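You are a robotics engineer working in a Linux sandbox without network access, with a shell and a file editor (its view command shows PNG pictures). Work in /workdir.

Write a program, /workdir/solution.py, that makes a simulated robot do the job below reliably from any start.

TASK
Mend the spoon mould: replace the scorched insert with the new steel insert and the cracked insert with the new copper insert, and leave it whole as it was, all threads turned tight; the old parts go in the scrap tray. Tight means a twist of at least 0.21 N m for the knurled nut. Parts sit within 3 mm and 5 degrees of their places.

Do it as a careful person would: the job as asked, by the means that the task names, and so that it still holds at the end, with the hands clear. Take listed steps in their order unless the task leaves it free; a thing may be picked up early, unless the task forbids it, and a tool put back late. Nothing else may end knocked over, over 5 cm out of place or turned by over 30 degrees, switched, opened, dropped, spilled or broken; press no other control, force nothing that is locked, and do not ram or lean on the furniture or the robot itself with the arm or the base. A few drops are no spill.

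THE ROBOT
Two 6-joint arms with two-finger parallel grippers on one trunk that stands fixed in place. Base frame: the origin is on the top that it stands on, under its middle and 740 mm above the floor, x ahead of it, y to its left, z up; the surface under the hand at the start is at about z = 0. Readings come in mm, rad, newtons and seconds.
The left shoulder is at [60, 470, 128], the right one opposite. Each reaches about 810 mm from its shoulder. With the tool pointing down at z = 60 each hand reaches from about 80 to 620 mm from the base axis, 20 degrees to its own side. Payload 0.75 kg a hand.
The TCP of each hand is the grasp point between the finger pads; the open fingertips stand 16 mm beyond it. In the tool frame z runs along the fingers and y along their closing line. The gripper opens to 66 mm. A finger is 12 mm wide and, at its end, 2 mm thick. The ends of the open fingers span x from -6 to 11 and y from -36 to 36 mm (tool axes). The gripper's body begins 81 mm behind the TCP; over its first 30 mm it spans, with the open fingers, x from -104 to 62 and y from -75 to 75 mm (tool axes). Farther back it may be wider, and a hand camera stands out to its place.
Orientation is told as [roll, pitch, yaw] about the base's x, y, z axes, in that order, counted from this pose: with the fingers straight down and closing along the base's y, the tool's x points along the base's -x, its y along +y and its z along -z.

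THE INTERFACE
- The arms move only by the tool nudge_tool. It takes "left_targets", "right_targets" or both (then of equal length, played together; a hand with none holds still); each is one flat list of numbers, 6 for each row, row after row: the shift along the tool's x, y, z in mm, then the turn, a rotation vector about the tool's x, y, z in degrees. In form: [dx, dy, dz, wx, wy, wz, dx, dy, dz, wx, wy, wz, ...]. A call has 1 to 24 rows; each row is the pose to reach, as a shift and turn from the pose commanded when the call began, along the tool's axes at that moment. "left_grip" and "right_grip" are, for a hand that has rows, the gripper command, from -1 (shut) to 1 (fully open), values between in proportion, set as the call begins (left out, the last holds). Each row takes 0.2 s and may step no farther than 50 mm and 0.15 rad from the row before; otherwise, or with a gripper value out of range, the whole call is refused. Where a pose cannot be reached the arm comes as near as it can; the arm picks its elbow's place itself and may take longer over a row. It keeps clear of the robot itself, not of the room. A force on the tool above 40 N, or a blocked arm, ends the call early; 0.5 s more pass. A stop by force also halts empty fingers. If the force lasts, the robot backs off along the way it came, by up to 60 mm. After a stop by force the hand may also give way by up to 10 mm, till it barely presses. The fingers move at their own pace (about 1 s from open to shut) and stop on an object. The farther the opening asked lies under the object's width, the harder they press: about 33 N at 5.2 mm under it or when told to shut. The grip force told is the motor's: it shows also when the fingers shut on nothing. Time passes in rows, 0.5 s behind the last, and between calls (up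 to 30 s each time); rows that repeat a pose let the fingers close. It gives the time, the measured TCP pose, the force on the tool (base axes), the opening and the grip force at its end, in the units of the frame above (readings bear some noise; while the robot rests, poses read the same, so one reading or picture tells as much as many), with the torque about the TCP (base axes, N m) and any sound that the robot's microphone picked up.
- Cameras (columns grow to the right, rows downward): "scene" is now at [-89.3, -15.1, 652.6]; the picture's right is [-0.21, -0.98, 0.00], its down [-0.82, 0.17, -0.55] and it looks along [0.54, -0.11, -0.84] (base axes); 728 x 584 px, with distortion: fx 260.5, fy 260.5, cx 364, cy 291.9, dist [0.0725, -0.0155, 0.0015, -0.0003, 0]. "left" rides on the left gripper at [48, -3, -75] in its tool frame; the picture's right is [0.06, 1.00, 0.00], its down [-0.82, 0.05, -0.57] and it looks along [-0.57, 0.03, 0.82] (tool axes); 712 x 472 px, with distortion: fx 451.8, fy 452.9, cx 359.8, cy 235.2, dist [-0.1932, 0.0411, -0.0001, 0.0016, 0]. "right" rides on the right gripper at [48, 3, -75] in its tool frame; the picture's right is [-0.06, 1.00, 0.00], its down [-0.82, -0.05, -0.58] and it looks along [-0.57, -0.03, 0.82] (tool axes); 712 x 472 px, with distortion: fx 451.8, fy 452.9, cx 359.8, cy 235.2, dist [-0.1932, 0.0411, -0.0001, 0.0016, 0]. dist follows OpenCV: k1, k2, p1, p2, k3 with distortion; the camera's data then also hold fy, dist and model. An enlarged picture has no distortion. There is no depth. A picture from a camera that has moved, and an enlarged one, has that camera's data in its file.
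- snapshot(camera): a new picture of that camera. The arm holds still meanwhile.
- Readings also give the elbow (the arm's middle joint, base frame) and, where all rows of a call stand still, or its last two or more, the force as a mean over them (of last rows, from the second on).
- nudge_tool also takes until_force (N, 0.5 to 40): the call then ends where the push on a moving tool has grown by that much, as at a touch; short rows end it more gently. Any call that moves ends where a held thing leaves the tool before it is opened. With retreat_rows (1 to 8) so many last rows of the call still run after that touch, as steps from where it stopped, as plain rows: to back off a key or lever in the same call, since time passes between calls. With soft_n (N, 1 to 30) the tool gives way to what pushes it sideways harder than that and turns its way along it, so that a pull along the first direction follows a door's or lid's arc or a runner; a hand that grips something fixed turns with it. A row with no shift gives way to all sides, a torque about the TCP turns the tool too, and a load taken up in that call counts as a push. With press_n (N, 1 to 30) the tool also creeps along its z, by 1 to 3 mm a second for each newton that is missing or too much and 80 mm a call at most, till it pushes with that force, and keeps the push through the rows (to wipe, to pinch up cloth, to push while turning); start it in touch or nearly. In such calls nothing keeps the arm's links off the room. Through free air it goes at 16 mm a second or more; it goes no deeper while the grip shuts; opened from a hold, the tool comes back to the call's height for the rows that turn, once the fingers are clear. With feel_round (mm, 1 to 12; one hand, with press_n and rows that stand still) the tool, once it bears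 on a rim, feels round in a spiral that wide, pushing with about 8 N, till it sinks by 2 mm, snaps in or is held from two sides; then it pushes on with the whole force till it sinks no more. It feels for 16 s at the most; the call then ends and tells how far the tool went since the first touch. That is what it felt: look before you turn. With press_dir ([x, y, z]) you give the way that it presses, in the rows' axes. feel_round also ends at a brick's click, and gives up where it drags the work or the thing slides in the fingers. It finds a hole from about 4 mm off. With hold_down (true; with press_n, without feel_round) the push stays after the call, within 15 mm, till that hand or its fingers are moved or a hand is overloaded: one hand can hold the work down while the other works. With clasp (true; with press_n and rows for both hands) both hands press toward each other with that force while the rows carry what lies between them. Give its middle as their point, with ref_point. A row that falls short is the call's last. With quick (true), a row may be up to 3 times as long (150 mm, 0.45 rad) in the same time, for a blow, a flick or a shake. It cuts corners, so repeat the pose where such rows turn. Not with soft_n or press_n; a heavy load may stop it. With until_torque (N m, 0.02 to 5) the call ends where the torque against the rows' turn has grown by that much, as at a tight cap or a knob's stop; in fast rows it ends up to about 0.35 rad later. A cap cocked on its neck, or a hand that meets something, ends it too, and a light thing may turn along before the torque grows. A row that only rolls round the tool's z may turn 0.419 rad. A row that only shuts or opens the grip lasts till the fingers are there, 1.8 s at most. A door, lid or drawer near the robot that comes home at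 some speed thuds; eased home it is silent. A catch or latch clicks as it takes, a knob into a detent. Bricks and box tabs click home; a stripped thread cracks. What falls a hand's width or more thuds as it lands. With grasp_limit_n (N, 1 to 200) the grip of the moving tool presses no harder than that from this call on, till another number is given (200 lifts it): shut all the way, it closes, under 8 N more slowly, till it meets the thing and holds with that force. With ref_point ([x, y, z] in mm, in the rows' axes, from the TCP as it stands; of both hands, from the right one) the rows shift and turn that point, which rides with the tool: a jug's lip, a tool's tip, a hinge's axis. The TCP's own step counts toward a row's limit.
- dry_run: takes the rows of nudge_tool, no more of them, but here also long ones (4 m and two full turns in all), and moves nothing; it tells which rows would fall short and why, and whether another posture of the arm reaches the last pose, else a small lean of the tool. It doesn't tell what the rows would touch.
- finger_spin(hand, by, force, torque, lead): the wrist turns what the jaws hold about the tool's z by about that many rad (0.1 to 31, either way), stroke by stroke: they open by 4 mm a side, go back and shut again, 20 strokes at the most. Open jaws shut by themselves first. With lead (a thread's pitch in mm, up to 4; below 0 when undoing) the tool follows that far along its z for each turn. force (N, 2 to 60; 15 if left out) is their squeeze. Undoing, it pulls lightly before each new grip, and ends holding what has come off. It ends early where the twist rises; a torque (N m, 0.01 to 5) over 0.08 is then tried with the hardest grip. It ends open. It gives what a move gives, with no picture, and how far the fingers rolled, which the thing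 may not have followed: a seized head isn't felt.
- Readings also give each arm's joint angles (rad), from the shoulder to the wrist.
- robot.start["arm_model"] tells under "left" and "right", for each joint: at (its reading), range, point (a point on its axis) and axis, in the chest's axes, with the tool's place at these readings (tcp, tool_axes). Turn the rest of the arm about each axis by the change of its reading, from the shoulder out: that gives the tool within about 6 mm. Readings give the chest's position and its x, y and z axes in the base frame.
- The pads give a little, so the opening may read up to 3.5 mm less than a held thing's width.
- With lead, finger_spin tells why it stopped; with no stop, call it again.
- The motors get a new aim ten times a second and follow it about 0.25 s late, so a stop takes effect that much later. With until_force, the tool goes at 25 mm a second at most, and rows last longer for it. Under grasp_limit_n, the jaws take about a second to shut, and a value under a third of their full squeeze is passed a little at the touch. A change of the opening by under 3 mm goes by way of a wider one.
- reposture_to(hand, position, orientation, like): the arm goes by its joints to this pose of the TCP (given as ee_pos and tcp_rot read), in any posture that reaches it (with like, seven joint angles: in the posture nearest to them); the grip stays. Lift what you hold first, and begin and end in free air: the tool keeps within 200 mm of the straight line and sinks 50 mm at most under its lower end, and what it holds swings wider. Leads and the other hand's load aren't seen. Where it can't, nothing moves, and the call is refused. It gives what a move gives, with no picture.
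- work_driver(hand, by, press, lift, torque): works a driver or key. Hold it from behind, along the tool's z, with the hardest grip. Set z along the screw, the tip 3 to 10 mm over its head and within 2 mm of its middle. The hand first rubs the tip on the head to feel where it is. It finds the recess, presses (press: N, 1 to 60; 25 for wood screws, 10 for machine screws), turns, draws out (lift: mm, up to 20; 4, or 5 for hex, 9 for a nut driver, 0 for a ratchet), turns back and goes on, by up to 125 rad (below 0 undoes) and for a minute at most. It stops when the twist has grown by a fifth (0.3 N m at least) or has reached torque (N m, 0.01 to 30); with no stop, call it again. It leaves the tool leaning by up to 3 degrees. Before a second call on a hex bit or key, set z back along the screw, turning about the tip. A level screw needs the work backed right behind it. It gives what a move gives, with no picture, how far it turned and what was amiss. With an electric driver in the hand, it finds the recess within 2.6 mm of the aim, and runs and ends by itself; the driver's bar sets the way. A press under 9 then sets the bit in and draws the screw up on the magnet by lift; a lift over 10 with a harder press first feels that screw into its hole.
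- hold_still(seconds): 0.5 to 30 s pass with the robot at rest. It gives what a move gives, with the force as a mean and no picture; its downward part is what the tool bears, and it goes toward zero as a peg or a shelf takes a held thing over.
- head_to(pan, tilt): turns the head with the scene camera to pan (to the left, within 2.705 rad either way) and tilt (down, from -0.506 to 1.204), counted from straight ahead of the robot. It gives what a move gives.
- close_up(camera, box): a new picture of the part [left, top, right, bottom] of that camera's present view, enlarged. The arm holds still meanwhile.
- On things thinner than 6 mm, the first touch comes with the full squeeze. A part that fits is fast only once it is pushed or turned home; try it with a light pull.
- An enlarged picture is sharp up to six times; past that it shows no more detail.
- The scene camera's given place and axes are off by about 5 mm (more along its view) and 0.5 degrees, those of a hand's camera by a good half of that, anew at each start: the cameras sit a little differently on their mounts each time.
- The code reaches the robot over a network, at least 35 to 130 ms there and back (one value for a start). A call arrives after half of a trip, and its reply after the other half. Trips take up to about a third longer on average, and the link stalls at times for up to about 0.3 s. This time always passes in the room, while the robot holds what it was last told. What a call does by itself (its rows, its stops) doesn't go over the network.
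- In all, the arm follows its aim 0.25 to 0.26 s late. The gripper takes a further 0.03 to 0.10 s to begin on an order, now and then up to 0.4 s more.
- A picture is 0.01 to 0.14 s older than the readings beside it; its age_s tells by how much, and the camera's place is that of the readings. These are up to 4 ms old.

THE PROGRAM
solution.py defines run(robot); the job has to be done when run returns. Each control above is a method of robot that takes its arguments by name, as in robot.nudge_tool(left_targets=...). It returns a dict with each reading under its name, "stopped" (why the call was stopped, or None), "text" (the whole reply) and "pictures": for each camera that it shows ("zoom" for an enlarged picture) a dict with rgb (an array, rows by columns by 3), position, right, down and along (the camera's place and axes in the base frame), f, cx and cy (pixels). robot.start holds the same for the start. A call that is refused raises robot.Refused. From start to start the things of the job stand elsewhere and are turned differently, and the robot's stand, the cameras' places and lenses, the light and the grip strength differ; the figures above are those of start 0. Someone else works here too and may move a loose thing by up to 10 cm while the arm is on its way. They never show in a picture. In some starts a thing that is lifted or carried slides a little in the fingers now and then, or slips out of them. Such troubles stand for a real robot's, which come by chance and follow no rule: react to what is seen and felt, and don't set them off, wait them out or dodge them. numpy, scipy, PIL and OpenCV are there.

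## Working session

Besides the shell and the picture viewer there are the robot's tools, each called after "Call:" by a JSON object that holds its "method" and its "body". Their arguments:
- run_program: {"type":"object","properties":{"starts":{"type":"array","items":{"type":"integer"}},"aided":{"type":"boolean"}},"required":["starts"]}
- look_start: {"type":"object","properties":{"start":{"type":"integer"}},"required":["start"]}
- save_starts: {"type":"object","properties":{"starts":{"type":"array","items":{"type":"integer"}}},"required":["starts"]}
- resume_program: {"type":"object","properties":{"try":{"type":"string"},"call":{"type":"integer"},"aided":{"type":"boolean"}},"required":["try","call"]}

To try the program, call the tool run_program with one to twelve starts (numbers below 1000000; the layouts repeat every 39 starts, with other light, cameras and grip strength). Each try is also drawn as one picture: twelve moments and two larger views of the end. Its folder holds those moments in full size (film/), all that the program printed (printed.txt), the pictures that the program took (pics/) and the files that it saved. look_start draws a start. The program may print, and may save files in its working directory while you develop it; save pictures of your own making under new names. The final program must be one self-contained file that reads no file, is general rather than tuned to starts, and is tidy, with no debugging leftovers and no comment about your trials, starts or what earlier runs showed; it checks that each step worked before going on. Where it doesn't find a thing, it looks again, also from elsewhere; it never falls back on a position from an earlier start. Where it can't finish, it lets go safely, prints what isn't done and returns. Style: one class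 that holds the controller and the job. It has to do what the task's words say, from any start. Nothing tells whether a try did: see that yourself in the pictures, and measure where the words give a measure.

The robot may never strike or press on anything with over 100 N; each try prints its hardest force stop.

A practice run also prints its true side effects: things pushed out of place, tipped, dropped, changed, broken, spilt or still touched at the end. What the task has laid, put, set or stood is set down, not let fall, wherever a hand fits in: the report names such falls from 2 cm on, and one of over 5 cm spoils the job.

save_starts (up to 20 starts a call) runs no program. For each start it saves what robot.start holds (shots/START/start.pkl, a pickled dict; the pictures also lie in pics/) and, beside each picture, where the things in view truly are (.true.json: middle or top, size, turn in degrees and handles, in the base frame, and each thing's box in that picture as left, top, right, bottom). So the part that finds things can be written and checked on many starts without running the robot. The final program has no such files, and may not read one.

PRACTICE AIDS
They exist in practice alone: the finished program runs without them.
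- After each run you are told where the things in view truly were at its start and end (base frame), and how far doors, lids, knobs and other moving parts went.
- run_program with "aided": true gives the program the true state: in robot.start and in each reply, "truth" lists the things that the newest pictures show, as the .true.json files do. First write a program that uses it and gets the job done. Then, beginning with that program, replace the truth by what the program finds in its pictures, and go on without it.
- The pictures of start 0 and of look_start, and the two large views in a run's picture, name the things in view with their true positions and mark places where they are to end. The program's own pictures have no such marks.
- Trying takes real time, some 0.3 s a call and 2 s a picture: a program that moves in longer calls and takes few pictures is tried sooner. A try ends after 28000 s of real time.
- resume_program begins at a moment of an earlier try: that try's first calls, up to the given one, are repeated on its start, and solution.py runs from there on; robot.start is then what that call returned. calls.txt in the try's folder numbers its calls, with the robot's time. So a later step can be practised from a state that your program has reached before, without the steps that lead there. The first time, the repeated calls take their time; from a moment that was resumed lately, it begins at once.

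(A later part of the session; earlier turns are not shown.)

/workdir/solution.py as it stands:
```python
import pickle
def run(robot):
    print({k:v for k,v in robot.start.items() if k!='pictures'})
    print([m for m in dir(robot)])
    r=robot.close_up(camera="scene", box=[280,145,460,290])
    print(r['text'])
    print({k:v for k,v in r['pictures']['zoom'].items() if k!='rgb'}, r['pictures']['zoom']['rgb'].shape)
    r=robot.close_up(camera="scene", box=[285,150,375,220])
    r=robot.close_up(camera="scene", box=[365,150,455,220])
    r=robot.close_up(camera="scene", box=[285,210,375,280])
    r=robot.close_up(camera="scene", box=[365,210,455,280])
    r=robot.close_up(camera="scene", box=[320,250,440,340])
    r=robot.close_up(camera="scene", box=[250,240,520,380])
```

View /workdir/dev/ov.png

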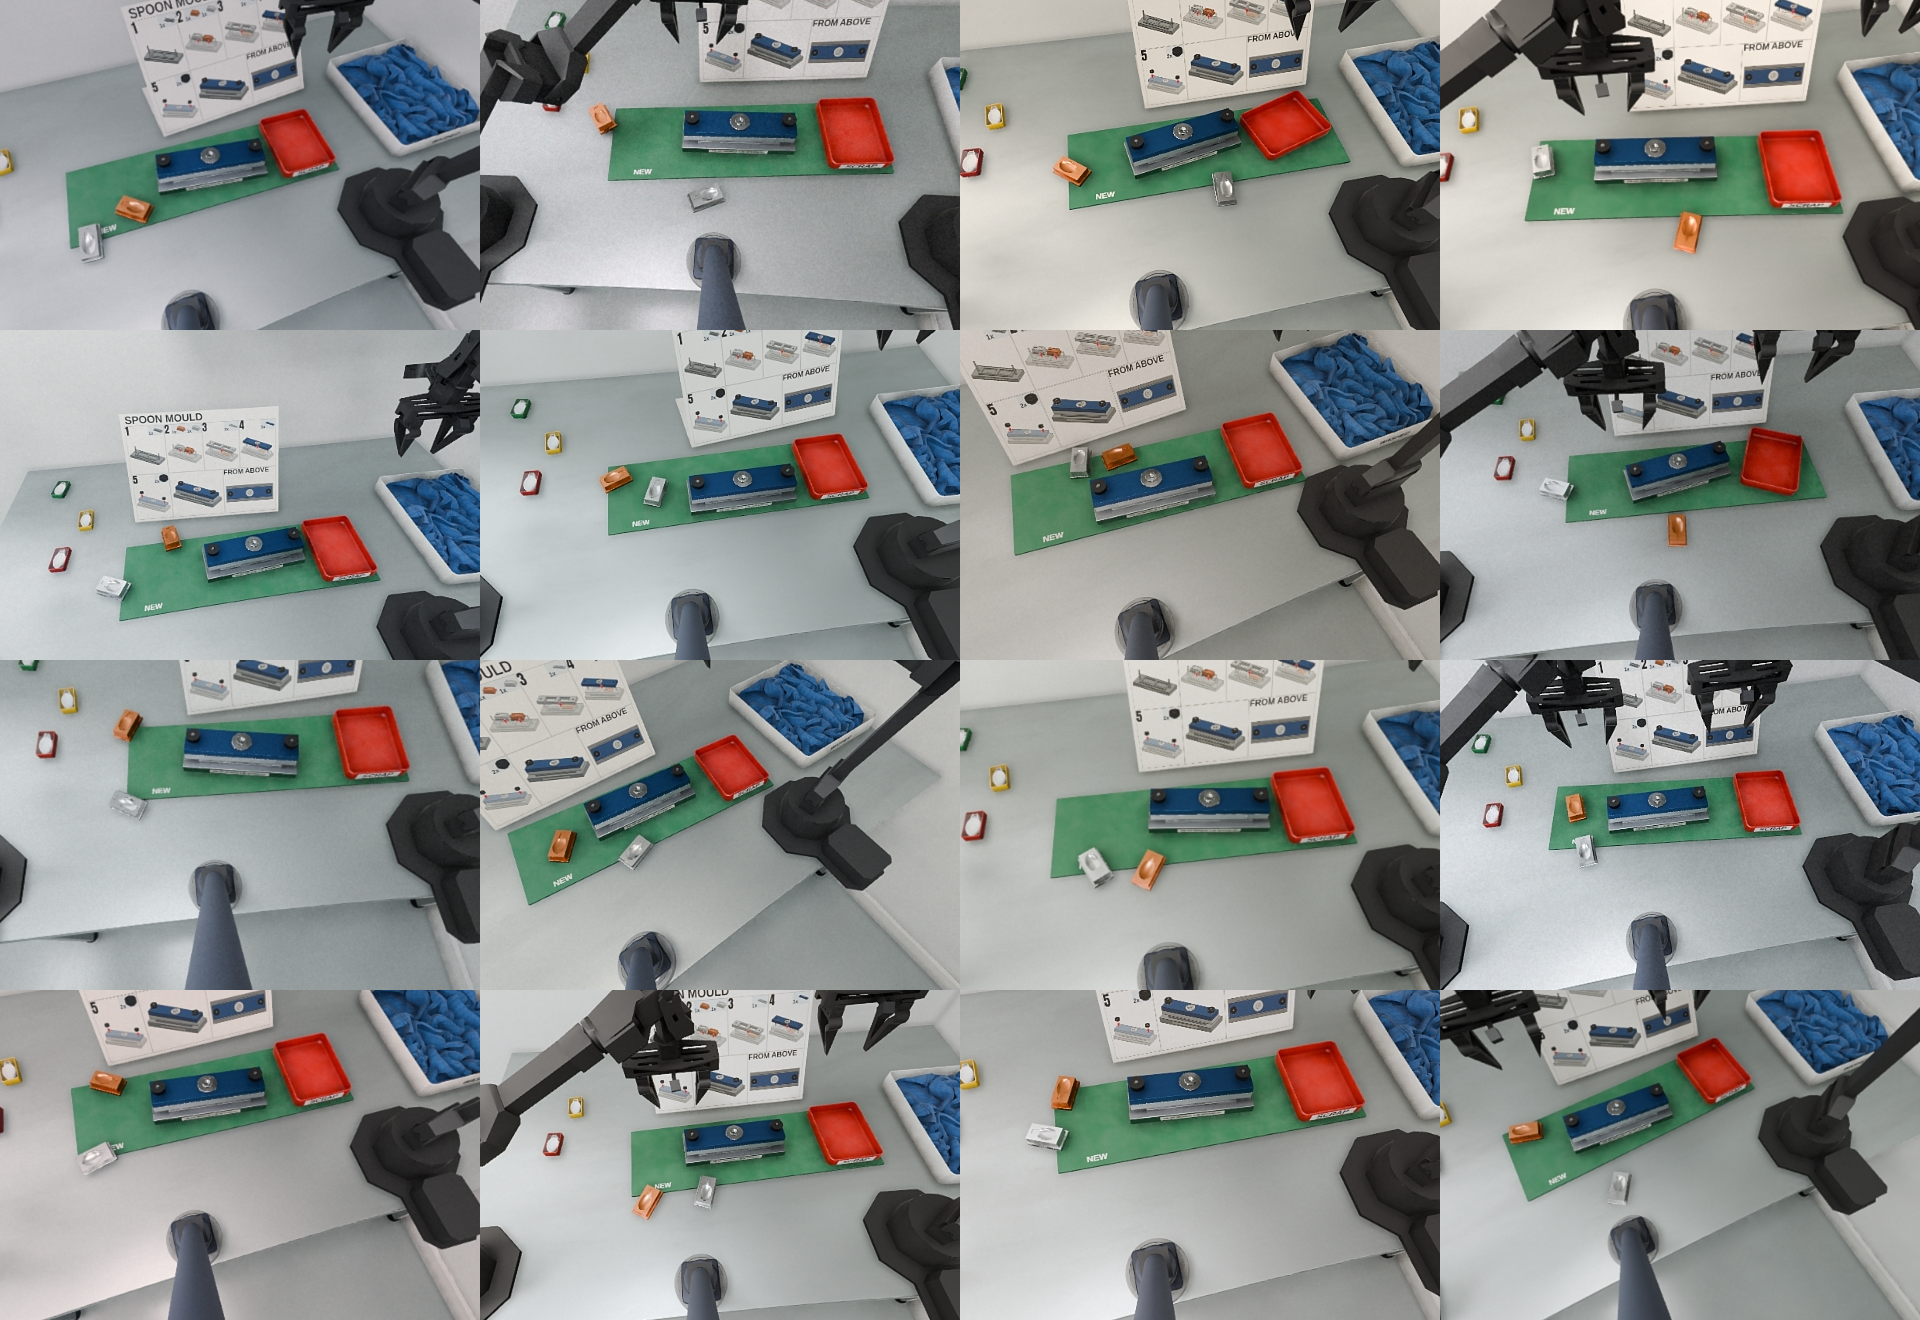

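```bash
cd /workdir; cat > dev/base.py <<'EOF'
import pickle, time
import numpy as np
from scipy.spatial.transform import Rotation as Rot
R0=np.diag([-1.,1,-1])
def rpy2R(r): return Rot.from_euler('xyz',r).as_matrix()@R0
def R2rpy(R): return Rot.from_matrix(R@R0).as_euler('xyz')
def down(yaw,pitch=0,roll=0):
    # yaw deg; pitch about tool y, roll about tool x
    return Rot.from_euler('z',yaw,degrees=True).as_matrix()@R0@Rot.from_euler('yx',[pitch,roll],degrees=True).as_matrix()
class X:
    def __init__(s,robot):
        s.r=robot; s.last=dict(robot.start); s.log=[]
    def call(s,name,**k):
        t=time.time()
        r=getattr(s.r,name)(**k)
        s.last.update({a:b for a,b in r.items()})
        s.log.append((name,k,{a:b for a,b in r.items() if a!='pictures'},{c:{a:b for a,b in p.items() if a!='rgb'} for c,p in r.get('pictures',{}).items()}))
        s.dt=time.time()-t
        return r
    def pose(s,h): return np.array(s.last[h+'_ee_pos']),rpy2R(s.last[h+'_tcp_rot'])
    def show(s,h,tag=''):
        l=s.last
        print(len(s.log),tag,l['clock'],l[h+'_ee_pos'],np.round(np.degrees(l[h+'_tcp_rot']),1),'F',l[h+'_wrist_force'],'T',l[h+'_ft_torque'],'w',l[h+'_width'],l[h+'_grasp_force'],l['stopped'])
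    def move(s,h,p,R=None,step=30,astep=0.12,hold=0,**k):
        p0,Rc=s.pose(h)
        if R is None: R=Rc
        d=Rc.T@(np.array(p)-p0); w=Rot.from_matrix(Rc.T@R).as_rotvec()
        n=int(max(1,np.ceil(np.linalg.norm(d)/step),np.ceil(np.linalg.norm(w)/astep)))
        if n+hold>24:
            f=0.5
            s.move(h,p0+Rc@d*f,Rc@Rot.from_rotvec(w*f).as_matrix(),step,astep,**k)
            return s.move(h,p,R,step,astep,hold,**k)
        rows=[]
        for i in list(range(1,n+1))+[n]*hold:
            rows+=list(d*i/n)+list(np.degrees(w)*i/n)
        return s.call('nudge_tool',**{h+'_targets':[float(x) for x in rows]},**k)
    def save(s,n='log.pkl'): pickle.dump((s.r.start,s.log),open(n,'wb'))
    def thing(s,name,i=0): return [t for t in s.last['truth'] if t['name']==name][i]
EOF
cat dev/base.py > solution.py; cat >> solution.py <<'EOF'
def run(robot):
    x=X(robot); h='right'
    m=x.thing('mould bolster'); c=np.array(m['centre'])
    r=x.move(h,[c[0]-20,c[1]-150,280],down(45)); print(r['text']); print(r.keys(), r['pictures'].keys(),x.dt)
    for yaw,d in [(90,[0,-70,150]),(90,[0,-30,90]),(45,[-30,-30,100]),(0,[-50,0,120]),(0,[-20,-100,70]),(0,[-20,100,70]),(-45,[-30,30,120]),(-90,[0,60,120]),(0,[-50,0,120]),(90,[0,-30,90])]:
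        for it in range(3):
            r=x.move(h,c+d,down(yaw)); x.show(h,f'{c+d} {yaw} dt={x.dt:.2f}')
        r=x.call('snapshot',camera=h); print('snap',x.dt)
    print(r['text'],r.keys())
    x.call('close_up',camera='scene',box=[250,140,520,380])
    x.save()
EOF
```

```text
(no output)
```

Call:
{"method": "run_program", "body": {"starts": [0], "aided": true}}

```text
start 0: the program ran to its end; ended at 40 s after 42 calls; force stops 0; side effects: none; picture: runs/003_start0/film.png
truly, at the start (base frame, mm): mould bolster middle [307.0, -136.0, 45.0], turned -80.0 degrees; steel insert middle [464.0, 137.0, 11.0], turned 76.0 degrees; copper insert middle [172.0, 106.0, 15.0], turned -114.0 degrees; retainer frame middle [307.0, -136.0, 43.0], turned -80.0 degrees; sprue plate middle [307.0, -136.0, 63.0], turned -80.0 degrees; knurled nut middle [290.0, -35.0, 75.0], turned -80.0 degrees; knurled nut middle [324.0, -237.0, 75.0], turned -80.0 degrees; mould scrap top [301.0, -399.0, 10.0], turned -89.0 degrees; scrap tray middle [301.0, -399.0, 21.0], turned -89.0 degrees; red spoon case middle [367.0, 350.0, 10.0], turned 178.0 degrees; yellow spoon case middle [488.0, 310.0, 10.0], turned -174.0 degrees; green spoon case middle [627.0, 410.0, 10.0], turned 172.0 degrees; blue t-shirt middle [331.0, -700.0, 22.0], its own corners (two of the hem, then the upper outer ends) [[491.0, -810.0, 40.0], [221.0, -801.0, 34.0], [174.0, -678.0, 20.0], [469.0, -654.0, 36.0]], the middle of its top edge [297.0, -576.0, 44.0], 23% lying open; laundry basket middle [335.0, -700.0, 25.0], turned -90.0 degrees; mould leaflet middle [509.0, -171.0, 133.0], turned -90.0 degrees; service board middle [298.0, -164.0, 3.0], turned -89.0 degrees
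truly, at the end (base frame, mm): mould bolster middle [307.0, -136.0, 45.0], turned -80.0 degrees; steel insert middle [464.0, 137.0, 11.0], turned 76.0 degrees; copper insert middle [172.0, 106.0, 15.0], turned -114.0 degrees; retainer frame middle [307.0, -136.0, 43.0], turned -80.0 degrees; sprue plate middle [307.0, -136.0, 63.0], turned -80.0 degrees; knurled nut middle [290.0, -35.0, 75.0], turned -80.0 degrees; knurled nut middle [324.0, -237.0, 75.0], turned -80.0 degrees; mould scrap top [301.0, -399.0, 10.0], turned -89.0 degrees; service board middle [298.0, -164.0, 3.0], turned -89.0 degrees; mould leaflet middle [509.0, -171.0, 133.0], turned -90.0 degrees; scrap tray middle [301.0, -399.0, 21.0], turned -89.0 degrees; red spoon case middle [367.0, 350.0, 10.0], turned 178.0 degrees; yellow spoon case middle [488.0, 310.0, 10.0], turned -174.0 degrees; green spoon case middle [627.0, 410.0, 10.0], turned 172.0 degrees
.9 [287.0, -236.8, 114.2] [0.1 0.3 0.2] F [7.9, 9.0, 0.3] T [-0.21, 0.09, -0.01] w 66.0 0.1 None
20 [ 287. -236.  115.] 0 dt=0.83 18.7 [287.4, -237.3, 114.4] [ 0.4 -0.1 -0.3] F [7.3, 6.9, 0.3] T [-0.15, 0.26, 0.04] w 66.0 0.1 None
snap 1.286088228225708
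22 [287. -36. 115.] 0 dt=1.99 20.8 [286.2, -37.0, 122.2] [ 0.7 -0.9  0. ] F [-6.5, -12.5, -2.3] T [0.26, -0.08, 0.01] w 66.0 0.1 None
23 [287. -36. 115.] 0 dt=1.77 21.6 [285.9, -35.2, 116.2] [-0.2 -0.3  0. ] F [-7.9, -13.1, -3.4] T [0.18, -0.17, -0.02] w 66.0 0.0 None
24 [287. -36. 115.] 0 dt=0.89 22.3 [287.2, -35.9, 115.4] [-0.2 -0.2  0. ] F [-5.6, -10.0, -1.0] T [-0.09, -0.02, -0.02] w 66.0 0.1 None
snap 1.192870855331421
26 [ 277. -106.  165.] -45 dt=2.14 24.4 [279.7, -102.5, 151.9] [ -1.3   0.2 -44.5] F [8.0, 12.9, -0.1] T [0.22, -0.22, 0.0] w 66.0 0.1 None
27 [ 277. -106.  165.] -45 dt=0.92 25.2 [278.2, -107.3, 165.1] [  0.    0.2 -45.3] F [8.8, 11.5, 1.6] T [0.29, -0.09, 0.04] w 66.0 0.2 None
28 [ 277. -106.  165.] -45 dt=0.85 26.0 [276.4, -107.7, 165.3] [ -0.1  -0.3 -45.2] F [5.6, 7.7, -1.6] T [0.29, -0.08, 0.01] w 66.0 0.0 None
snap 1.8354196548461914
30 [307. -76. 165.] -90 dt=1.92 28.0 [304.6, -77.9, 176.8] [  0.8   1.1 -89.2] F [-7.8, -12.1, -4.5] T [0.13, -0.13, 0.08] w 66.0 0.1 None
31 [307. -76. 165.] -90 dt=0.96 28.8 [305.8, -75.3, 165.4] [ -0.1   0.  -90.2] F [-7.1, -10.5, -4.0] T [0.11, -0.12, 0.06] w 66.0 0.1 None
32 [307. -76. 165.] -90 dt=0.95 29.6 [307.3, -76.0, 165.2] [ -0.1   0.  -90.4] F [-7.3, -10.0, -1.6] T [-0.17, 0.05, 0.0] w 66.0 0.1 None
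snap 1.2697114944458008
34 [ 257. -136.  165.] 0 dt=3.67 33.0 [260.7, -135.0, 154.5] [-1.1  0.6 -0.7] F [7.2, 11.3, 2.0] T [-0.28, 0.07, -0.02] w 66.0 0.0 None
35 [ 257. -136.  165.] 0 dt=1.54 33.8 [257.8, -136.0, 164.9] [-0.1 -0.2  0.2] F [6.3, 9.9, 0.1] T [0.2, -0.17, -0.01] w 66.0 0.0 None
36 [ 257. -136.  165.] 0 dt=0.86 34.5 [257.4, -136.5, 165.0] [-0.2 -0.1  0.2] F [5.5, 8.0, -1.9] T [0.22, -0.18, -0.03] w 66.0 0.0 None
snap 1.223907470703125
38 [ 307. -166.  135.] 90 dt=3.47 38.0 [302.4, -163.8, 147.6] [-0.7 -1.9 89.9] F [0.0, -0.4, 4.8] T [-0.22, 0.17, -0.04] w 66.0 0.0 None
39 [ 307. -166.  135.] 90 dt=0.95 38.7 [306.4, -166.4, 133.2] [ 0.2  0.1 90.5] F [-4.6, -5.1, -1.8] T [0.23, -0.11, -0.04] w 66.0 0.1 None
40 [ 307. -166.  135.] 90 dt=1.60 39.5 [306.8, -167.5, 133.0] [ 0.2  0.4 90.3] F [-7.0, -6.9, -3.5] T [0.27, -0.08, 0.01] w 66.0 0.0 None
snap 1.0750138759613037
taken dict_keys(['stopped', 'text', 'taken', 'truth', 'pictures'])
```

```bash
cd /workdir; cat runs/003_start0/printed.txt | cut -c1-220; ls runs/003_start0 runs/003_start0/pics | head -70; cat > dev/mont.py <<'EOF'
import sys
from PIL import Image, ImageDraw
def mont(files,out,cols=3,scale=1.0):
    ims=[Image.open(f).convert('RGB') for f in files]
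    w=int(max(i.width for i in ims)*scale);h=int(max(i.height for i in ims)*scale)
    W=Image.new('RGB',(w*cols,h*((len(ims)+cols-1)//cols)))
    for i,(im,f) in enumerate(zip(ims,files)):
        im=im.resize((int(im.width*scale),int(im.height*scale)),Image.LANCZOS)
        ImageDraw.Draw(im).text((4,4),f.split('/')[-1],fill=(255,0,255))
        W.paste(im,((i%cols)*w,(i//cols)*h))
    W.save(out)
if __name__=='__main__':
    mont(sys.argv[3:],'/workdir/dev/m.png',int(sys.argv[1]),float(sys.argv[2]))
EOF
python3 dev/mont.py 3 0.7 $(ls runs/003_start0/pics/*right.png | tail -10) $(ls runs/003_start0/pics/*zoom.png)
```

```text
clock: 2.0
left_ee_pos: [396.8, 469.8, 299.7]
left_tcp_rot: [0.0, 0.009, 0.002]
left_wrist_force: [2.6, -1.1, 2.7]
left_ft_torque: [0.11, 0.13, 0.06]
left_width: 66.0
left_grasp_force: 0.1
left_joint angles: [0.002, -0.042, 0.0, 1.381, 0.0, 1.813, 0.003]
left_elbow: [106.9, 469.9, 430.2]
right_ee_pos: [284.5, -289.1, 280.5]
right_tcp_rot: [-0.005, 0.003, 0.777]
right_wrist_force: [-6.7, -5.3, -6.0]
right_ft_torque: [-0.21, 0.16, -0.04]
right_width: 66.0
right_grasp_force: 0.1
right_joint angles: [0.681, -0.22, 0.0, 1.637, -0.005, 1.73, -0.098]
right_elbow: [54.0, -475.0, 434.0]
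right joints allow a turn about the tool's z of: [3.142, -2.967]
chest position: [0.1, 0.0, 128.1]
chest axes: [[1.0, 0.0, 0.0], [0.0, 1.0, 0.0], [0.0, 0.0, 1.0]]
head pan, tilt: [-0.209, 0.99]
dict_keys(['stopped', 'text', 'clock', 'left_ee_pos', 'left_tcp_rot', 'left_wrist_force', 'left_ft_torque', 'left_width', 'left_grasp_force', 'left_joint angles', 'left_elbow', 'right_ee_pos', 'right_tcp_rot', 'right_wri
2 [ 307. -206.  195.] 90 dt=2.28 4.0 [309.1, -205.9, 199.6] [-0.4 -0.1 90.1] F [-1.2, -1.6, 2.0] T [-0.27, 0.13, 0.03] w 66.0 0.0 None
3 [ 307. -206.  195.] 90 dt=1.03 4.7 [307.5, -203.9, 194.8] [-0.2  0.1 90.2] F [1.0, 0.1, 5.0] T [-0.19, 0.2, 0.02] w 66.0 0.0 None
4 [ 307. -206.  195.] 90 dt=0.86 5.5 [306.2, -204.8, 191.3] [ 0.1  0.2 90.2] F [2.8, 2.9, 4.2] T [-0.29, 0.13, 0.01] w 66.0 0.0 None
snap 2.121288776397705
6 [ 307. -166.  135.] 90 dt=1.28 6.9 [307.6, -168.6, 137.8] [-0.1 -0.1 90.2] F [1.1, 0.8, 4.8] T [-0.27, 0.13, 0.07] w 66.0 0.1 None
7 [ 307. -166.  135.] 90 dt=0.69 7.7 [307.7, -166.4, 133.8] [ 0.  -0.1 89.8] F [-1.0, -2.2, 2.8] T [-0.27, 0.11, 0.04] w 66.0 0.0 None
8 [ 307. -166.  135.] 90 dt=0.85 8.4 [306.8, -165.6, 133.9] [ 0.  -0.1 89.8] F [-3.6, -5.5, 0.5] T [-0.05, -0.03, 0.05] w 66.0 0.1 None
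snap 1.25311279296875
10 [ 277. -166.  145.] 45 dt=2.12 10.5 [278.1, -162.0, 134.7] [-0.3  1.7 45.6] F [7.2, 10.5, -0.8] T [0.28, -0.13, 0.02] w 66.0 0.1 None
11 [ 277. -166.  145.] 45 dt=1.44 11.2 [274.3, -166.6, 145.5] [-0.1  0.  45. ] F [7.3, 10.9, 1.8] T [-0.17, 0.04, 0.02] w 66.0 0.0 None
12 [ 277. -166.  145.] 45 dt=0.81 12.0 [275.5, -167.8, 145.5] [ 0.1  0.  44.7] F [3.2, 4.7, -1.6] T [-0.22, 0.06, 0.04] w 66.0 0.1 None
snap 1.3855133056640625
14 [ 257. -136.  165.] 0 dt=2.06 14.1 [259.7, -137.5, 173.3] [ 1.2 -0.8  0.3] F [-4.9, -10.4, -3.4] T [0.21, -0.17, 0.03] w 66.0 0.1 None
15 [ 257. -136.  165.] 0 dt=1.00 14.9 [256.8, -135.0, 166.7] [ 0.1 -0.2 -0.5] F [-3.6, -8.3, -2.9] T [0.26, -0.07, 0.05] w 66.0 0.1 None
16 [ 257. -136.  165.] 0 dt=0.93 15.7 [256.2, -135.4, 165.5] [-0.1  0.   0. ] F [-0.3, -0.4, 3.0] T [-0.19, 0.07, -0.01] w 66.0 0.0 None
snap 1.8076887130737305
18 [ 287. -236.  115.] 0 dt=1.49 17.1 [286.7, -233.8, 108.2] [-1.1  1.1  0.2] F [8.1, 9.5, -0.1] T [-0.19, 0.14, 0.0] w 66.0 0.2 None
19 [ 287. -236.  115.] 0 dt=1.08 17.9 [287.0, -236.8, 114.2] [0.1 0.3 0.2] F [7.9, 9.0, 0.3] T [-0.21, 0.09, -0.01] w 66.0 0.1 None
20 [ 287. -236.  115.] 0 dt=0.83 18.7 [287.4, -237.3, 114.4] [ 0.4 -0.1 -0.3] F [7.3, 6.9, 0.3] T [-0.15, 0.26, 0.04] w 66.0 0.1 None
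snap 1.286088228225708
22 [287. -36. 115.] 0 dt=1.99 20.8 [286.2, -37.0, 122.2] [ 0.7 -0.9  0. ] F [-6.5, -12.5, -2.3] T [0.26, -0.08, 0.01] w 66.0 0.1 None
23 [287. -36. 115.] 0 dt=1.77 21.6 [285.9, -35.2, 116.2] [-0.2 -0.3  0. ] F [-7.9, -13.1, -3.4] T [0.18, -0.17, -0.02] w 66.0 0.0 None
24 [287. -36. 115.] 0 dt=0.89 22.3 [287.2, -35.9, 115.4] [-0.2 -0.2  0. ] F [-5.6, -10.0, -1.0] T [-0.09, -0.02, -0.02] w 66.0 0.1 None
snap 1.192870855331421
26 [ 277. -106.  165.] -45 dt=2.14 24.4 [279.7, -102.5, 151.9] [ -1.3   0.2 -44.5] F [8.0, 12.9, -0.1] T [0.22, -0.22, 0.0] w 66.0 0.1 None
27 [ 277. -106.  165.] -45 dt=0.92 25.2 [278.2, -107.3, 165.1] [  0.    0.2 -45.3] F [8.8, 11.5, 1.6] T [0.29, -0.09, 0.04] w 66.0 0.2 None
28 [ 277. -106.  165.] -45 dt=0.85 26.0 [276.4, -107.7, 165.3] [ -0.1  -0.3 -45.2] F [5.6, 7.7, -1.6] T [0.29, -0.08, 0.01] w 66.0 0.0 None
snap 1.8354196548461914
30 [307. -76. 165.] -90 dt=1.92 28.0 [304.6, -77.9, 176.8] [  0.8   1.1 -89.2] F [-7.8, -12.1, -4.5] T [0.13, -0.13, 0.08] w 66.0 0.1 None
31 [307. -76. 165.] -90 dt=0.96 28.8 [305.8, -75.3, 165.4] [ -0.1   0.  -90.2] F [-7.1, -10.5, -4.0] T [0.11, -0.12, 0.06] w 66.0 0.1 None
32 [307. -76. 165.] -90 dt=0.95 29.6 [307.3, -76.0, 165.2] [ -0.1   0.  -90.4] F [-7.3, -10.0, -1.6] T [-0.17, 0.05, 0.0] w 66.0 0.1 None
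snap 1.2697114944458008
34 [ 257. -136.  165.] 0 dt=3.67 33.0 [260.7, -135.0, 154.5] [-1.1  0.6 -0.7] F [7.2, 11.3, 2.0] T [-0.28, 0.07, -0.02] w 66.0 0.0 None
35 [ 257. -136.  165.] 0 dt=1.54 33.8 [257.8, -136.0, 164.9] [-0.1 -0.2  0.2] F [6.3, 9.9, 0.1] T [0.2, -0.17, -0.01] w 66.0 0.0 None
36 [ 257. -136.  165.] 0 dt=0.86 34.5 [257.4, -136.5, 165.0] [-0.2 -0.1  0.2] F [5.5, 8.0, -1.9] T [0.22, -0.18, -0.03] w 66.0 0.0 None
snap 1.223907470703125
38 [ 307. -166.  135.] 90 dt=3.47 38.0 [302.4, -163.8, 147.6] [-0.7 -1.9 89.9] F [0.0, -0.4, 4.8] T [-0.22, 0.17, -0.04] w 66.0 0.0 None
39 [ 307. -166.  135.] 90 dt=0.95 38.7 [306.4, -166.4, 133.2] [ 0.2  0.1 90.5] F [-4.6, -5.1, -1.8] T [0.23, -0.11, -0.04] w 66.0 0.1 None
40 [ 307. -166.  135.] 90 dt=1.60 39.5 [306.8, -167.5, 133.0] [ 0.2  0.4 90.3] F [-7.0, -6.9, -3.5] T [0.27, -0.08, 0.01] w 66.0 0.0 None
snap 1.0750138759613037
taken dict_keys(['stopped', 'text', 'taken', 'truth', 'pictures'])
runs/003_start0:
calls.txt
film
film.png
log.pkl
pics
printed.txt
solution.py

runs/003_start0/pics:
000_left.json
000_left.png
000_right.json
000_right.png
000_scene.json
000_scene.png
006_right.json
006_right.png
010_right.json
010_right.png
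015_right.json
015_right.png
020_right.json
020_right.png
024_right.json
024_right.png
029_right.json
029_right.png
034_right.json
034_right.png
038_right.json
038_right.png
043_right.json
043_right.png
048_right.json
048_right.png
049_zoom.json
049_zoom.png
```

View /workdir/dev/m.png

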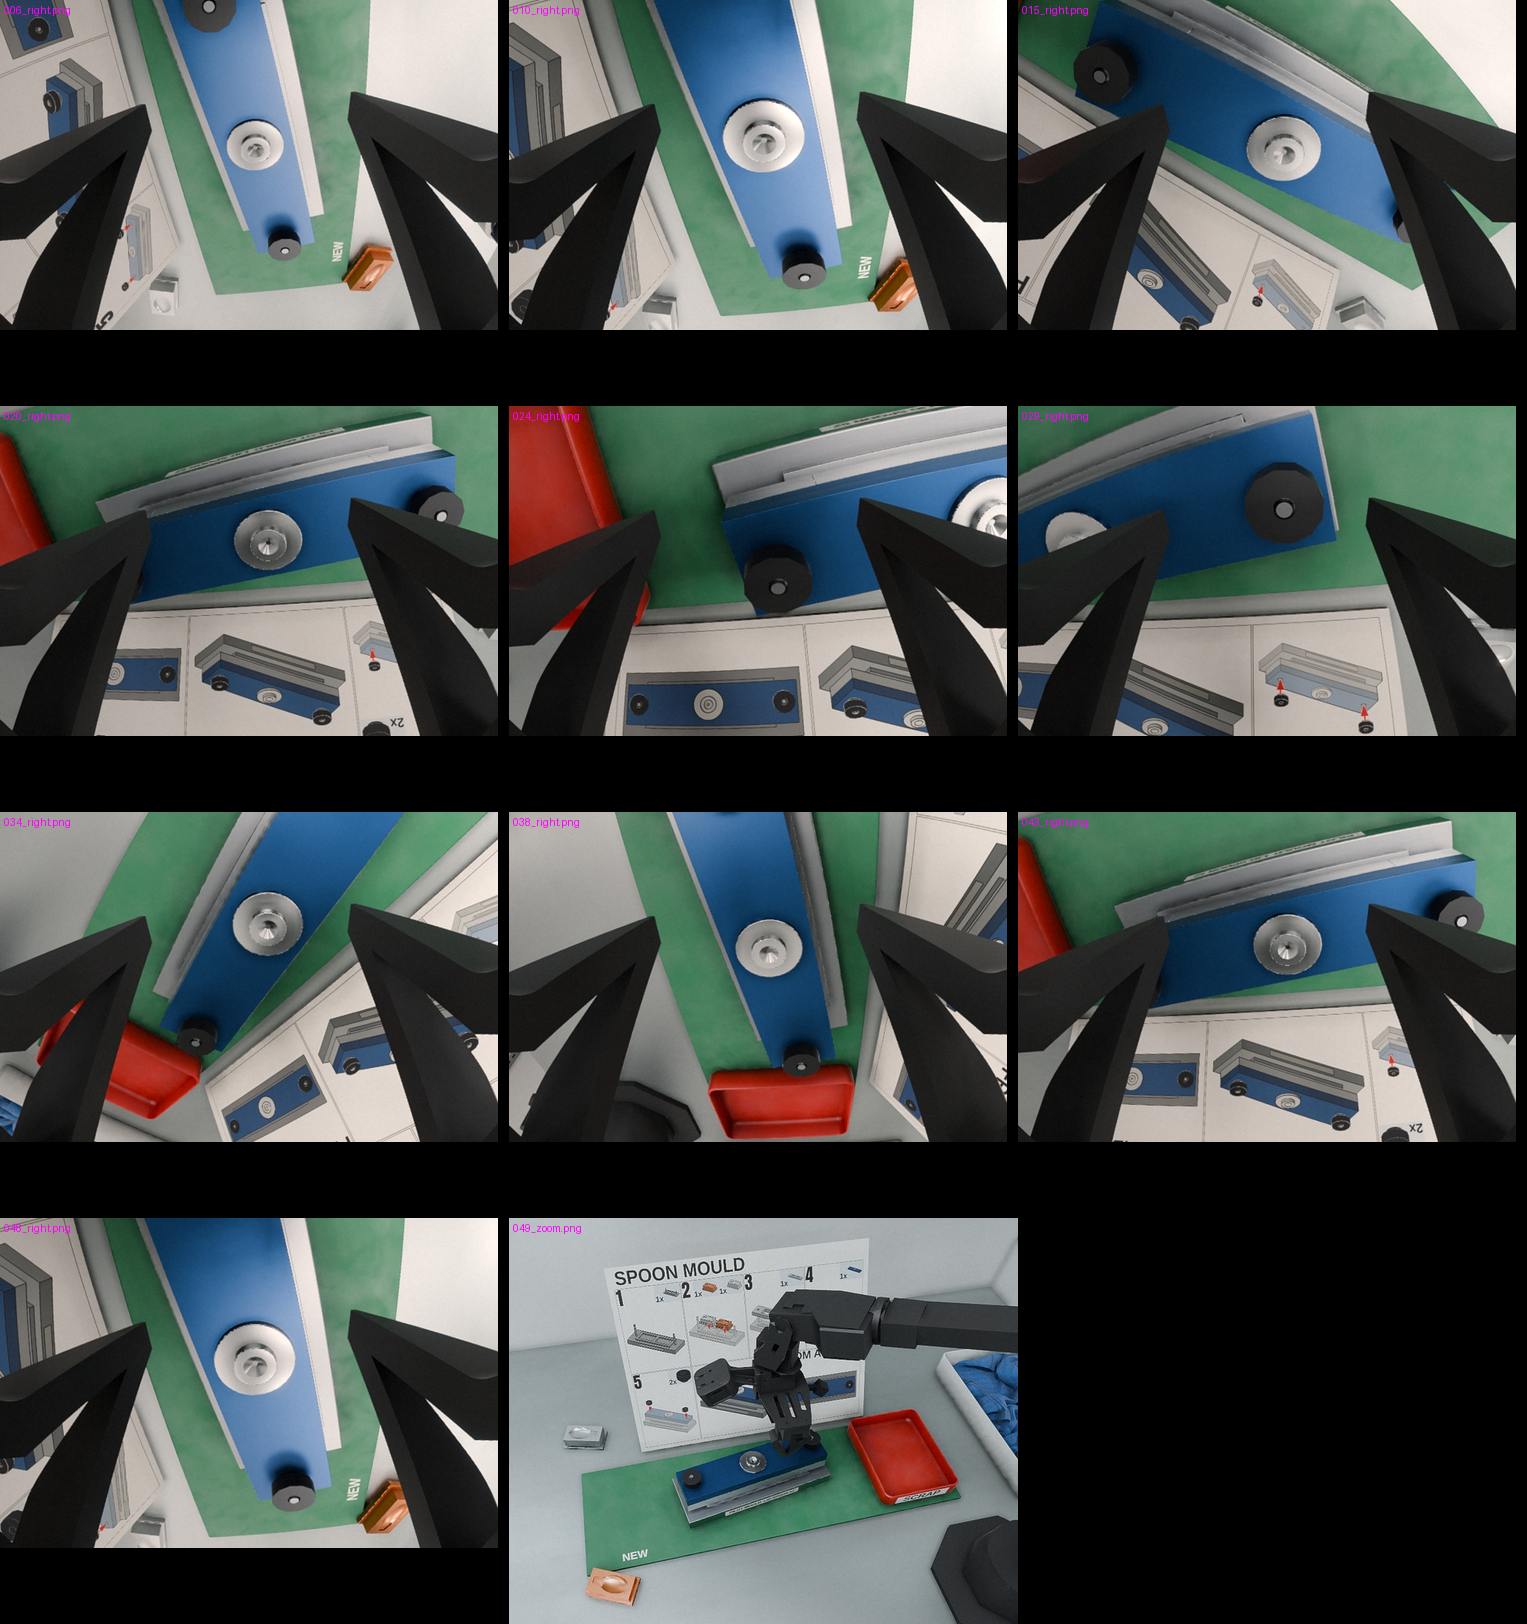

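```bash
cd /workdir; python3 - <<'EOF'
from PIL import Image
import pickle, numpy as np
W=Image.new('RGB',(4*480,3*400))
for i,s in enumerate(range(0,12)):
    d=pickle.load(open(f'shots/{s}/start.pkl','rb'))
    a=d['pictures']['right']['rgb']
    im=Image.fromarray(np.hstack([a[90:290,130:250],a[90:290,470:590]])).resize((480,400),Image.BICUBIC)
    W.paste(im,((i%4)*480,(i//4)*400))
    import sys; sys.path.insert(0,'dev')
    from base import *
    for h in ('left','right'):
        R=rpy2R(d[h+'_tcp_rot']);p=np.array(d[h+'_ee_pos']);c=d['pictures'][h]
        print(s,h,np.round(R.T@(c['position']-p),1),np.round(R.T@c['along'],3),np.round(R.T@c['right'],3),c['f'],c['cx'],c['cy'],c['dist'])
W.save('dev/m.png')
EOF
```

```text
0 left [ 47.1  -2.8 -75.3] [-0.573  0.035  0.819] [0.061 0.998 0.   ] 451.8 359.8 235.2 [-1.932e-01  4.110e-02 -1.000e-04  1.600e-03  0.000e+00]
0 right [ 47.8   3.8 -75.9] [-0.574 -0.034  0.818] [-0.059  0.998  0.   ] 451.8 359.8 235.2 [-1.932e-01  4.110e-02 -1.000e-04  1.600e-03  0.000e+00]
1 left [ 48.2  -2.9 -75. ] [-0.575  0.034  0.817] [0.059 0.998 0.   ] 451.8 359.8 235.2 [-1.932e-01  4.110e-02 -1.000e-04  1.600e-03  0.000e+00]
1 right [ 47.8   2.3 -75.8] [-0.575 -0.035  0.817] [-0.059  0.998  0.   ] 451.8 359.8 235.2 [-1.932e-01  4.110e-02 -1.000e-04  1.600e-03  0.000e+00]
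2 left [ 48.1  -2.4 -74.9] [-0.575  0.033  0.818] [0.059 0.998 0.001] 451.8 359.8 235.2 [-1.932e-01  4.110e-02 -1.000e-04  1.600e-03  0.000e+00]
2 right [ 48.5   3.2 -75.7] [-0.575 -0.035  0.818] [-0.06   0.998  0.001] 451.8 359.8 235.2 [-1.932e-01  4.110e-02 -1.000e-04  1.600e-03  0.000e+00]
3 left [ 48.   -2.4 -75.4] [-0.572  0.033  0.82 ] [0.059 0.998 0.001] 451.8 359.8 235.2 [-1.932e-01  4.110e-02 -1.000e-04  1.600e-03  0.000e+00]
3 right [ 48.3   2.2 -76.2] [-0.571 -0.034  0.82 ] [-0.059  0.998  0.001] 451.8 359.8 235.2 [-1.932e-01  4.110e-02 -1.000e-04  1.600e-03  0.000e+00]
4 left [ 46.9  -3.3 -75.5] [-0.573  0.035  0.819] [ 0.061  0.998 -0.001] 451.8 359.8 235.2 [-1.932e-01  4.110e-02 -1.000e-04  1.600e-03  0.000e+00]
4 right [ 46.6   3.3 -75.9] [-0.572 -0.036  0.82 ] [-0.061  0.998  0.001] 451.8 359.8 235.2 [-1.932e-01  4.110e-02 -1.000e-04  1.600e-03  0.000e+00]
5 left [ 47.1  -2.7 -75.2] [-0.574  0.033  0.818] [0.059 0.998 0.001] 451.8 359.8 235.2 [-1.932e-01  4.110e-02 -1.000e-04  1.600e-03  0.000e+00]
5 right [ 47.5   3.3 -75.9] [-0.573 -0.035  0.819] [-0.061  0.998 -0.001] 451.8 359.8 235.2 [-1.932e-01  4.110e-02 -1.000e-04  1.600e-03  0.000e+00]
6 left [ 47.1  -2.4 -75.1] [-0.573  0.034  0.819] [0.059 0.998 0.   ] 451.8 359.8 235.2 [-1.932e-01  4.110e-02 -1.000e-04  1.600e-03  0.000e+00]
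6 right [ 48.    3.8 -75.9] [-0.573 -0.034  0.819] [-0.06   0.998 -0.001] 451.8 359.8 235.2 [-1.932e-01  4.110e-02 -1.000e-04  1.600e-03  0.000e+00]
7 left [ 47.9  -2.5 -75.2] [-0.574  0.034  0.818] [ 0.059  0.998 -0.   ] 451.8 359.8 235.2 [-1.932e-01  4.110e-02 -1.000e-04  1.600e-03  0.000e+00]
7 right [ 48.3   2.5 -75.6] [-0.574 -0.034  0.818] [-0.059  0.998 -0.   ] 451.8 359.8 235.2 [-1.932e-01  4.110e-02 -1.000e-04  1.600e-03  0.000e+00]
8 left [ 47.5  -2.4 -75.5] [-0.574  0.035  0.818] [ 0.059  0.998 -0.001] 451.8 359.8 235.2 [-1.932e-01  4.110e-02 -1.000e-04  1.600e-03  0.000e+00]
8 right [ 48.    3.5 -75.9] [-0.574 -0.035  0.818] [-0.061  0.998  0.   ] 451.8 359.8 235.2 [-1.932e-01  4.110e-02 -1.000e-04  1.600e-03  0.000e+00]
9 left [ 47.9  -2.3 -75.4] [-0.573  0.035  0.819] [ 0.06   0.998 -0.001] 451.8 359.8 235.2 [-1.932e-01  4.110e-02 -1.000e-04  1.600e-03  0.000e+00]
9 right [ 48.2   2.6 -76. ] [-0.573 -0.035  0.819] [-0.061  0.998 -0.   ] 451.8 359.8 235.2 [-1.932e-01  4.110e-02 -1.000e-04  1.600e-03  0.000e+00]
10 left [ 48.   -2.4 -75.2] [-0.575  0.034  0.817] [0.062 0.998 0.002] 451.8 359.8 235.2 [-1.932e-01  4.110e-02 -1.000e-04  1.600e-03  0.000e+00]
10 right [ 48.2   2.6 -75.8] [-0.575 -0.035  0.818] [-0.059  0.998  0.002] 451.8 359.8 235.2 [-1.932e-01  4.110e-02 -1.000e-04  1.600e-03  0.000e+00]
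11 left [ 47.2  -3.3 -75.3] [-0.574  0.036  0.818] [ 0.061  0.998 -0.   ] 451.8 359.8 235.2 [-1.932e-01  4.110e-02 -1.000e-04  1.600e-03  0.000e+00]
11 right [ 47.    3.3 -76. ] [-0.575 -0.033  0.818] [-0.059  0.998 -0.001] 451.8 359.8 235.2 [-1.932e-01  4.110e-02 -1.000e-04  1.600e-03  0.000e+00]
```

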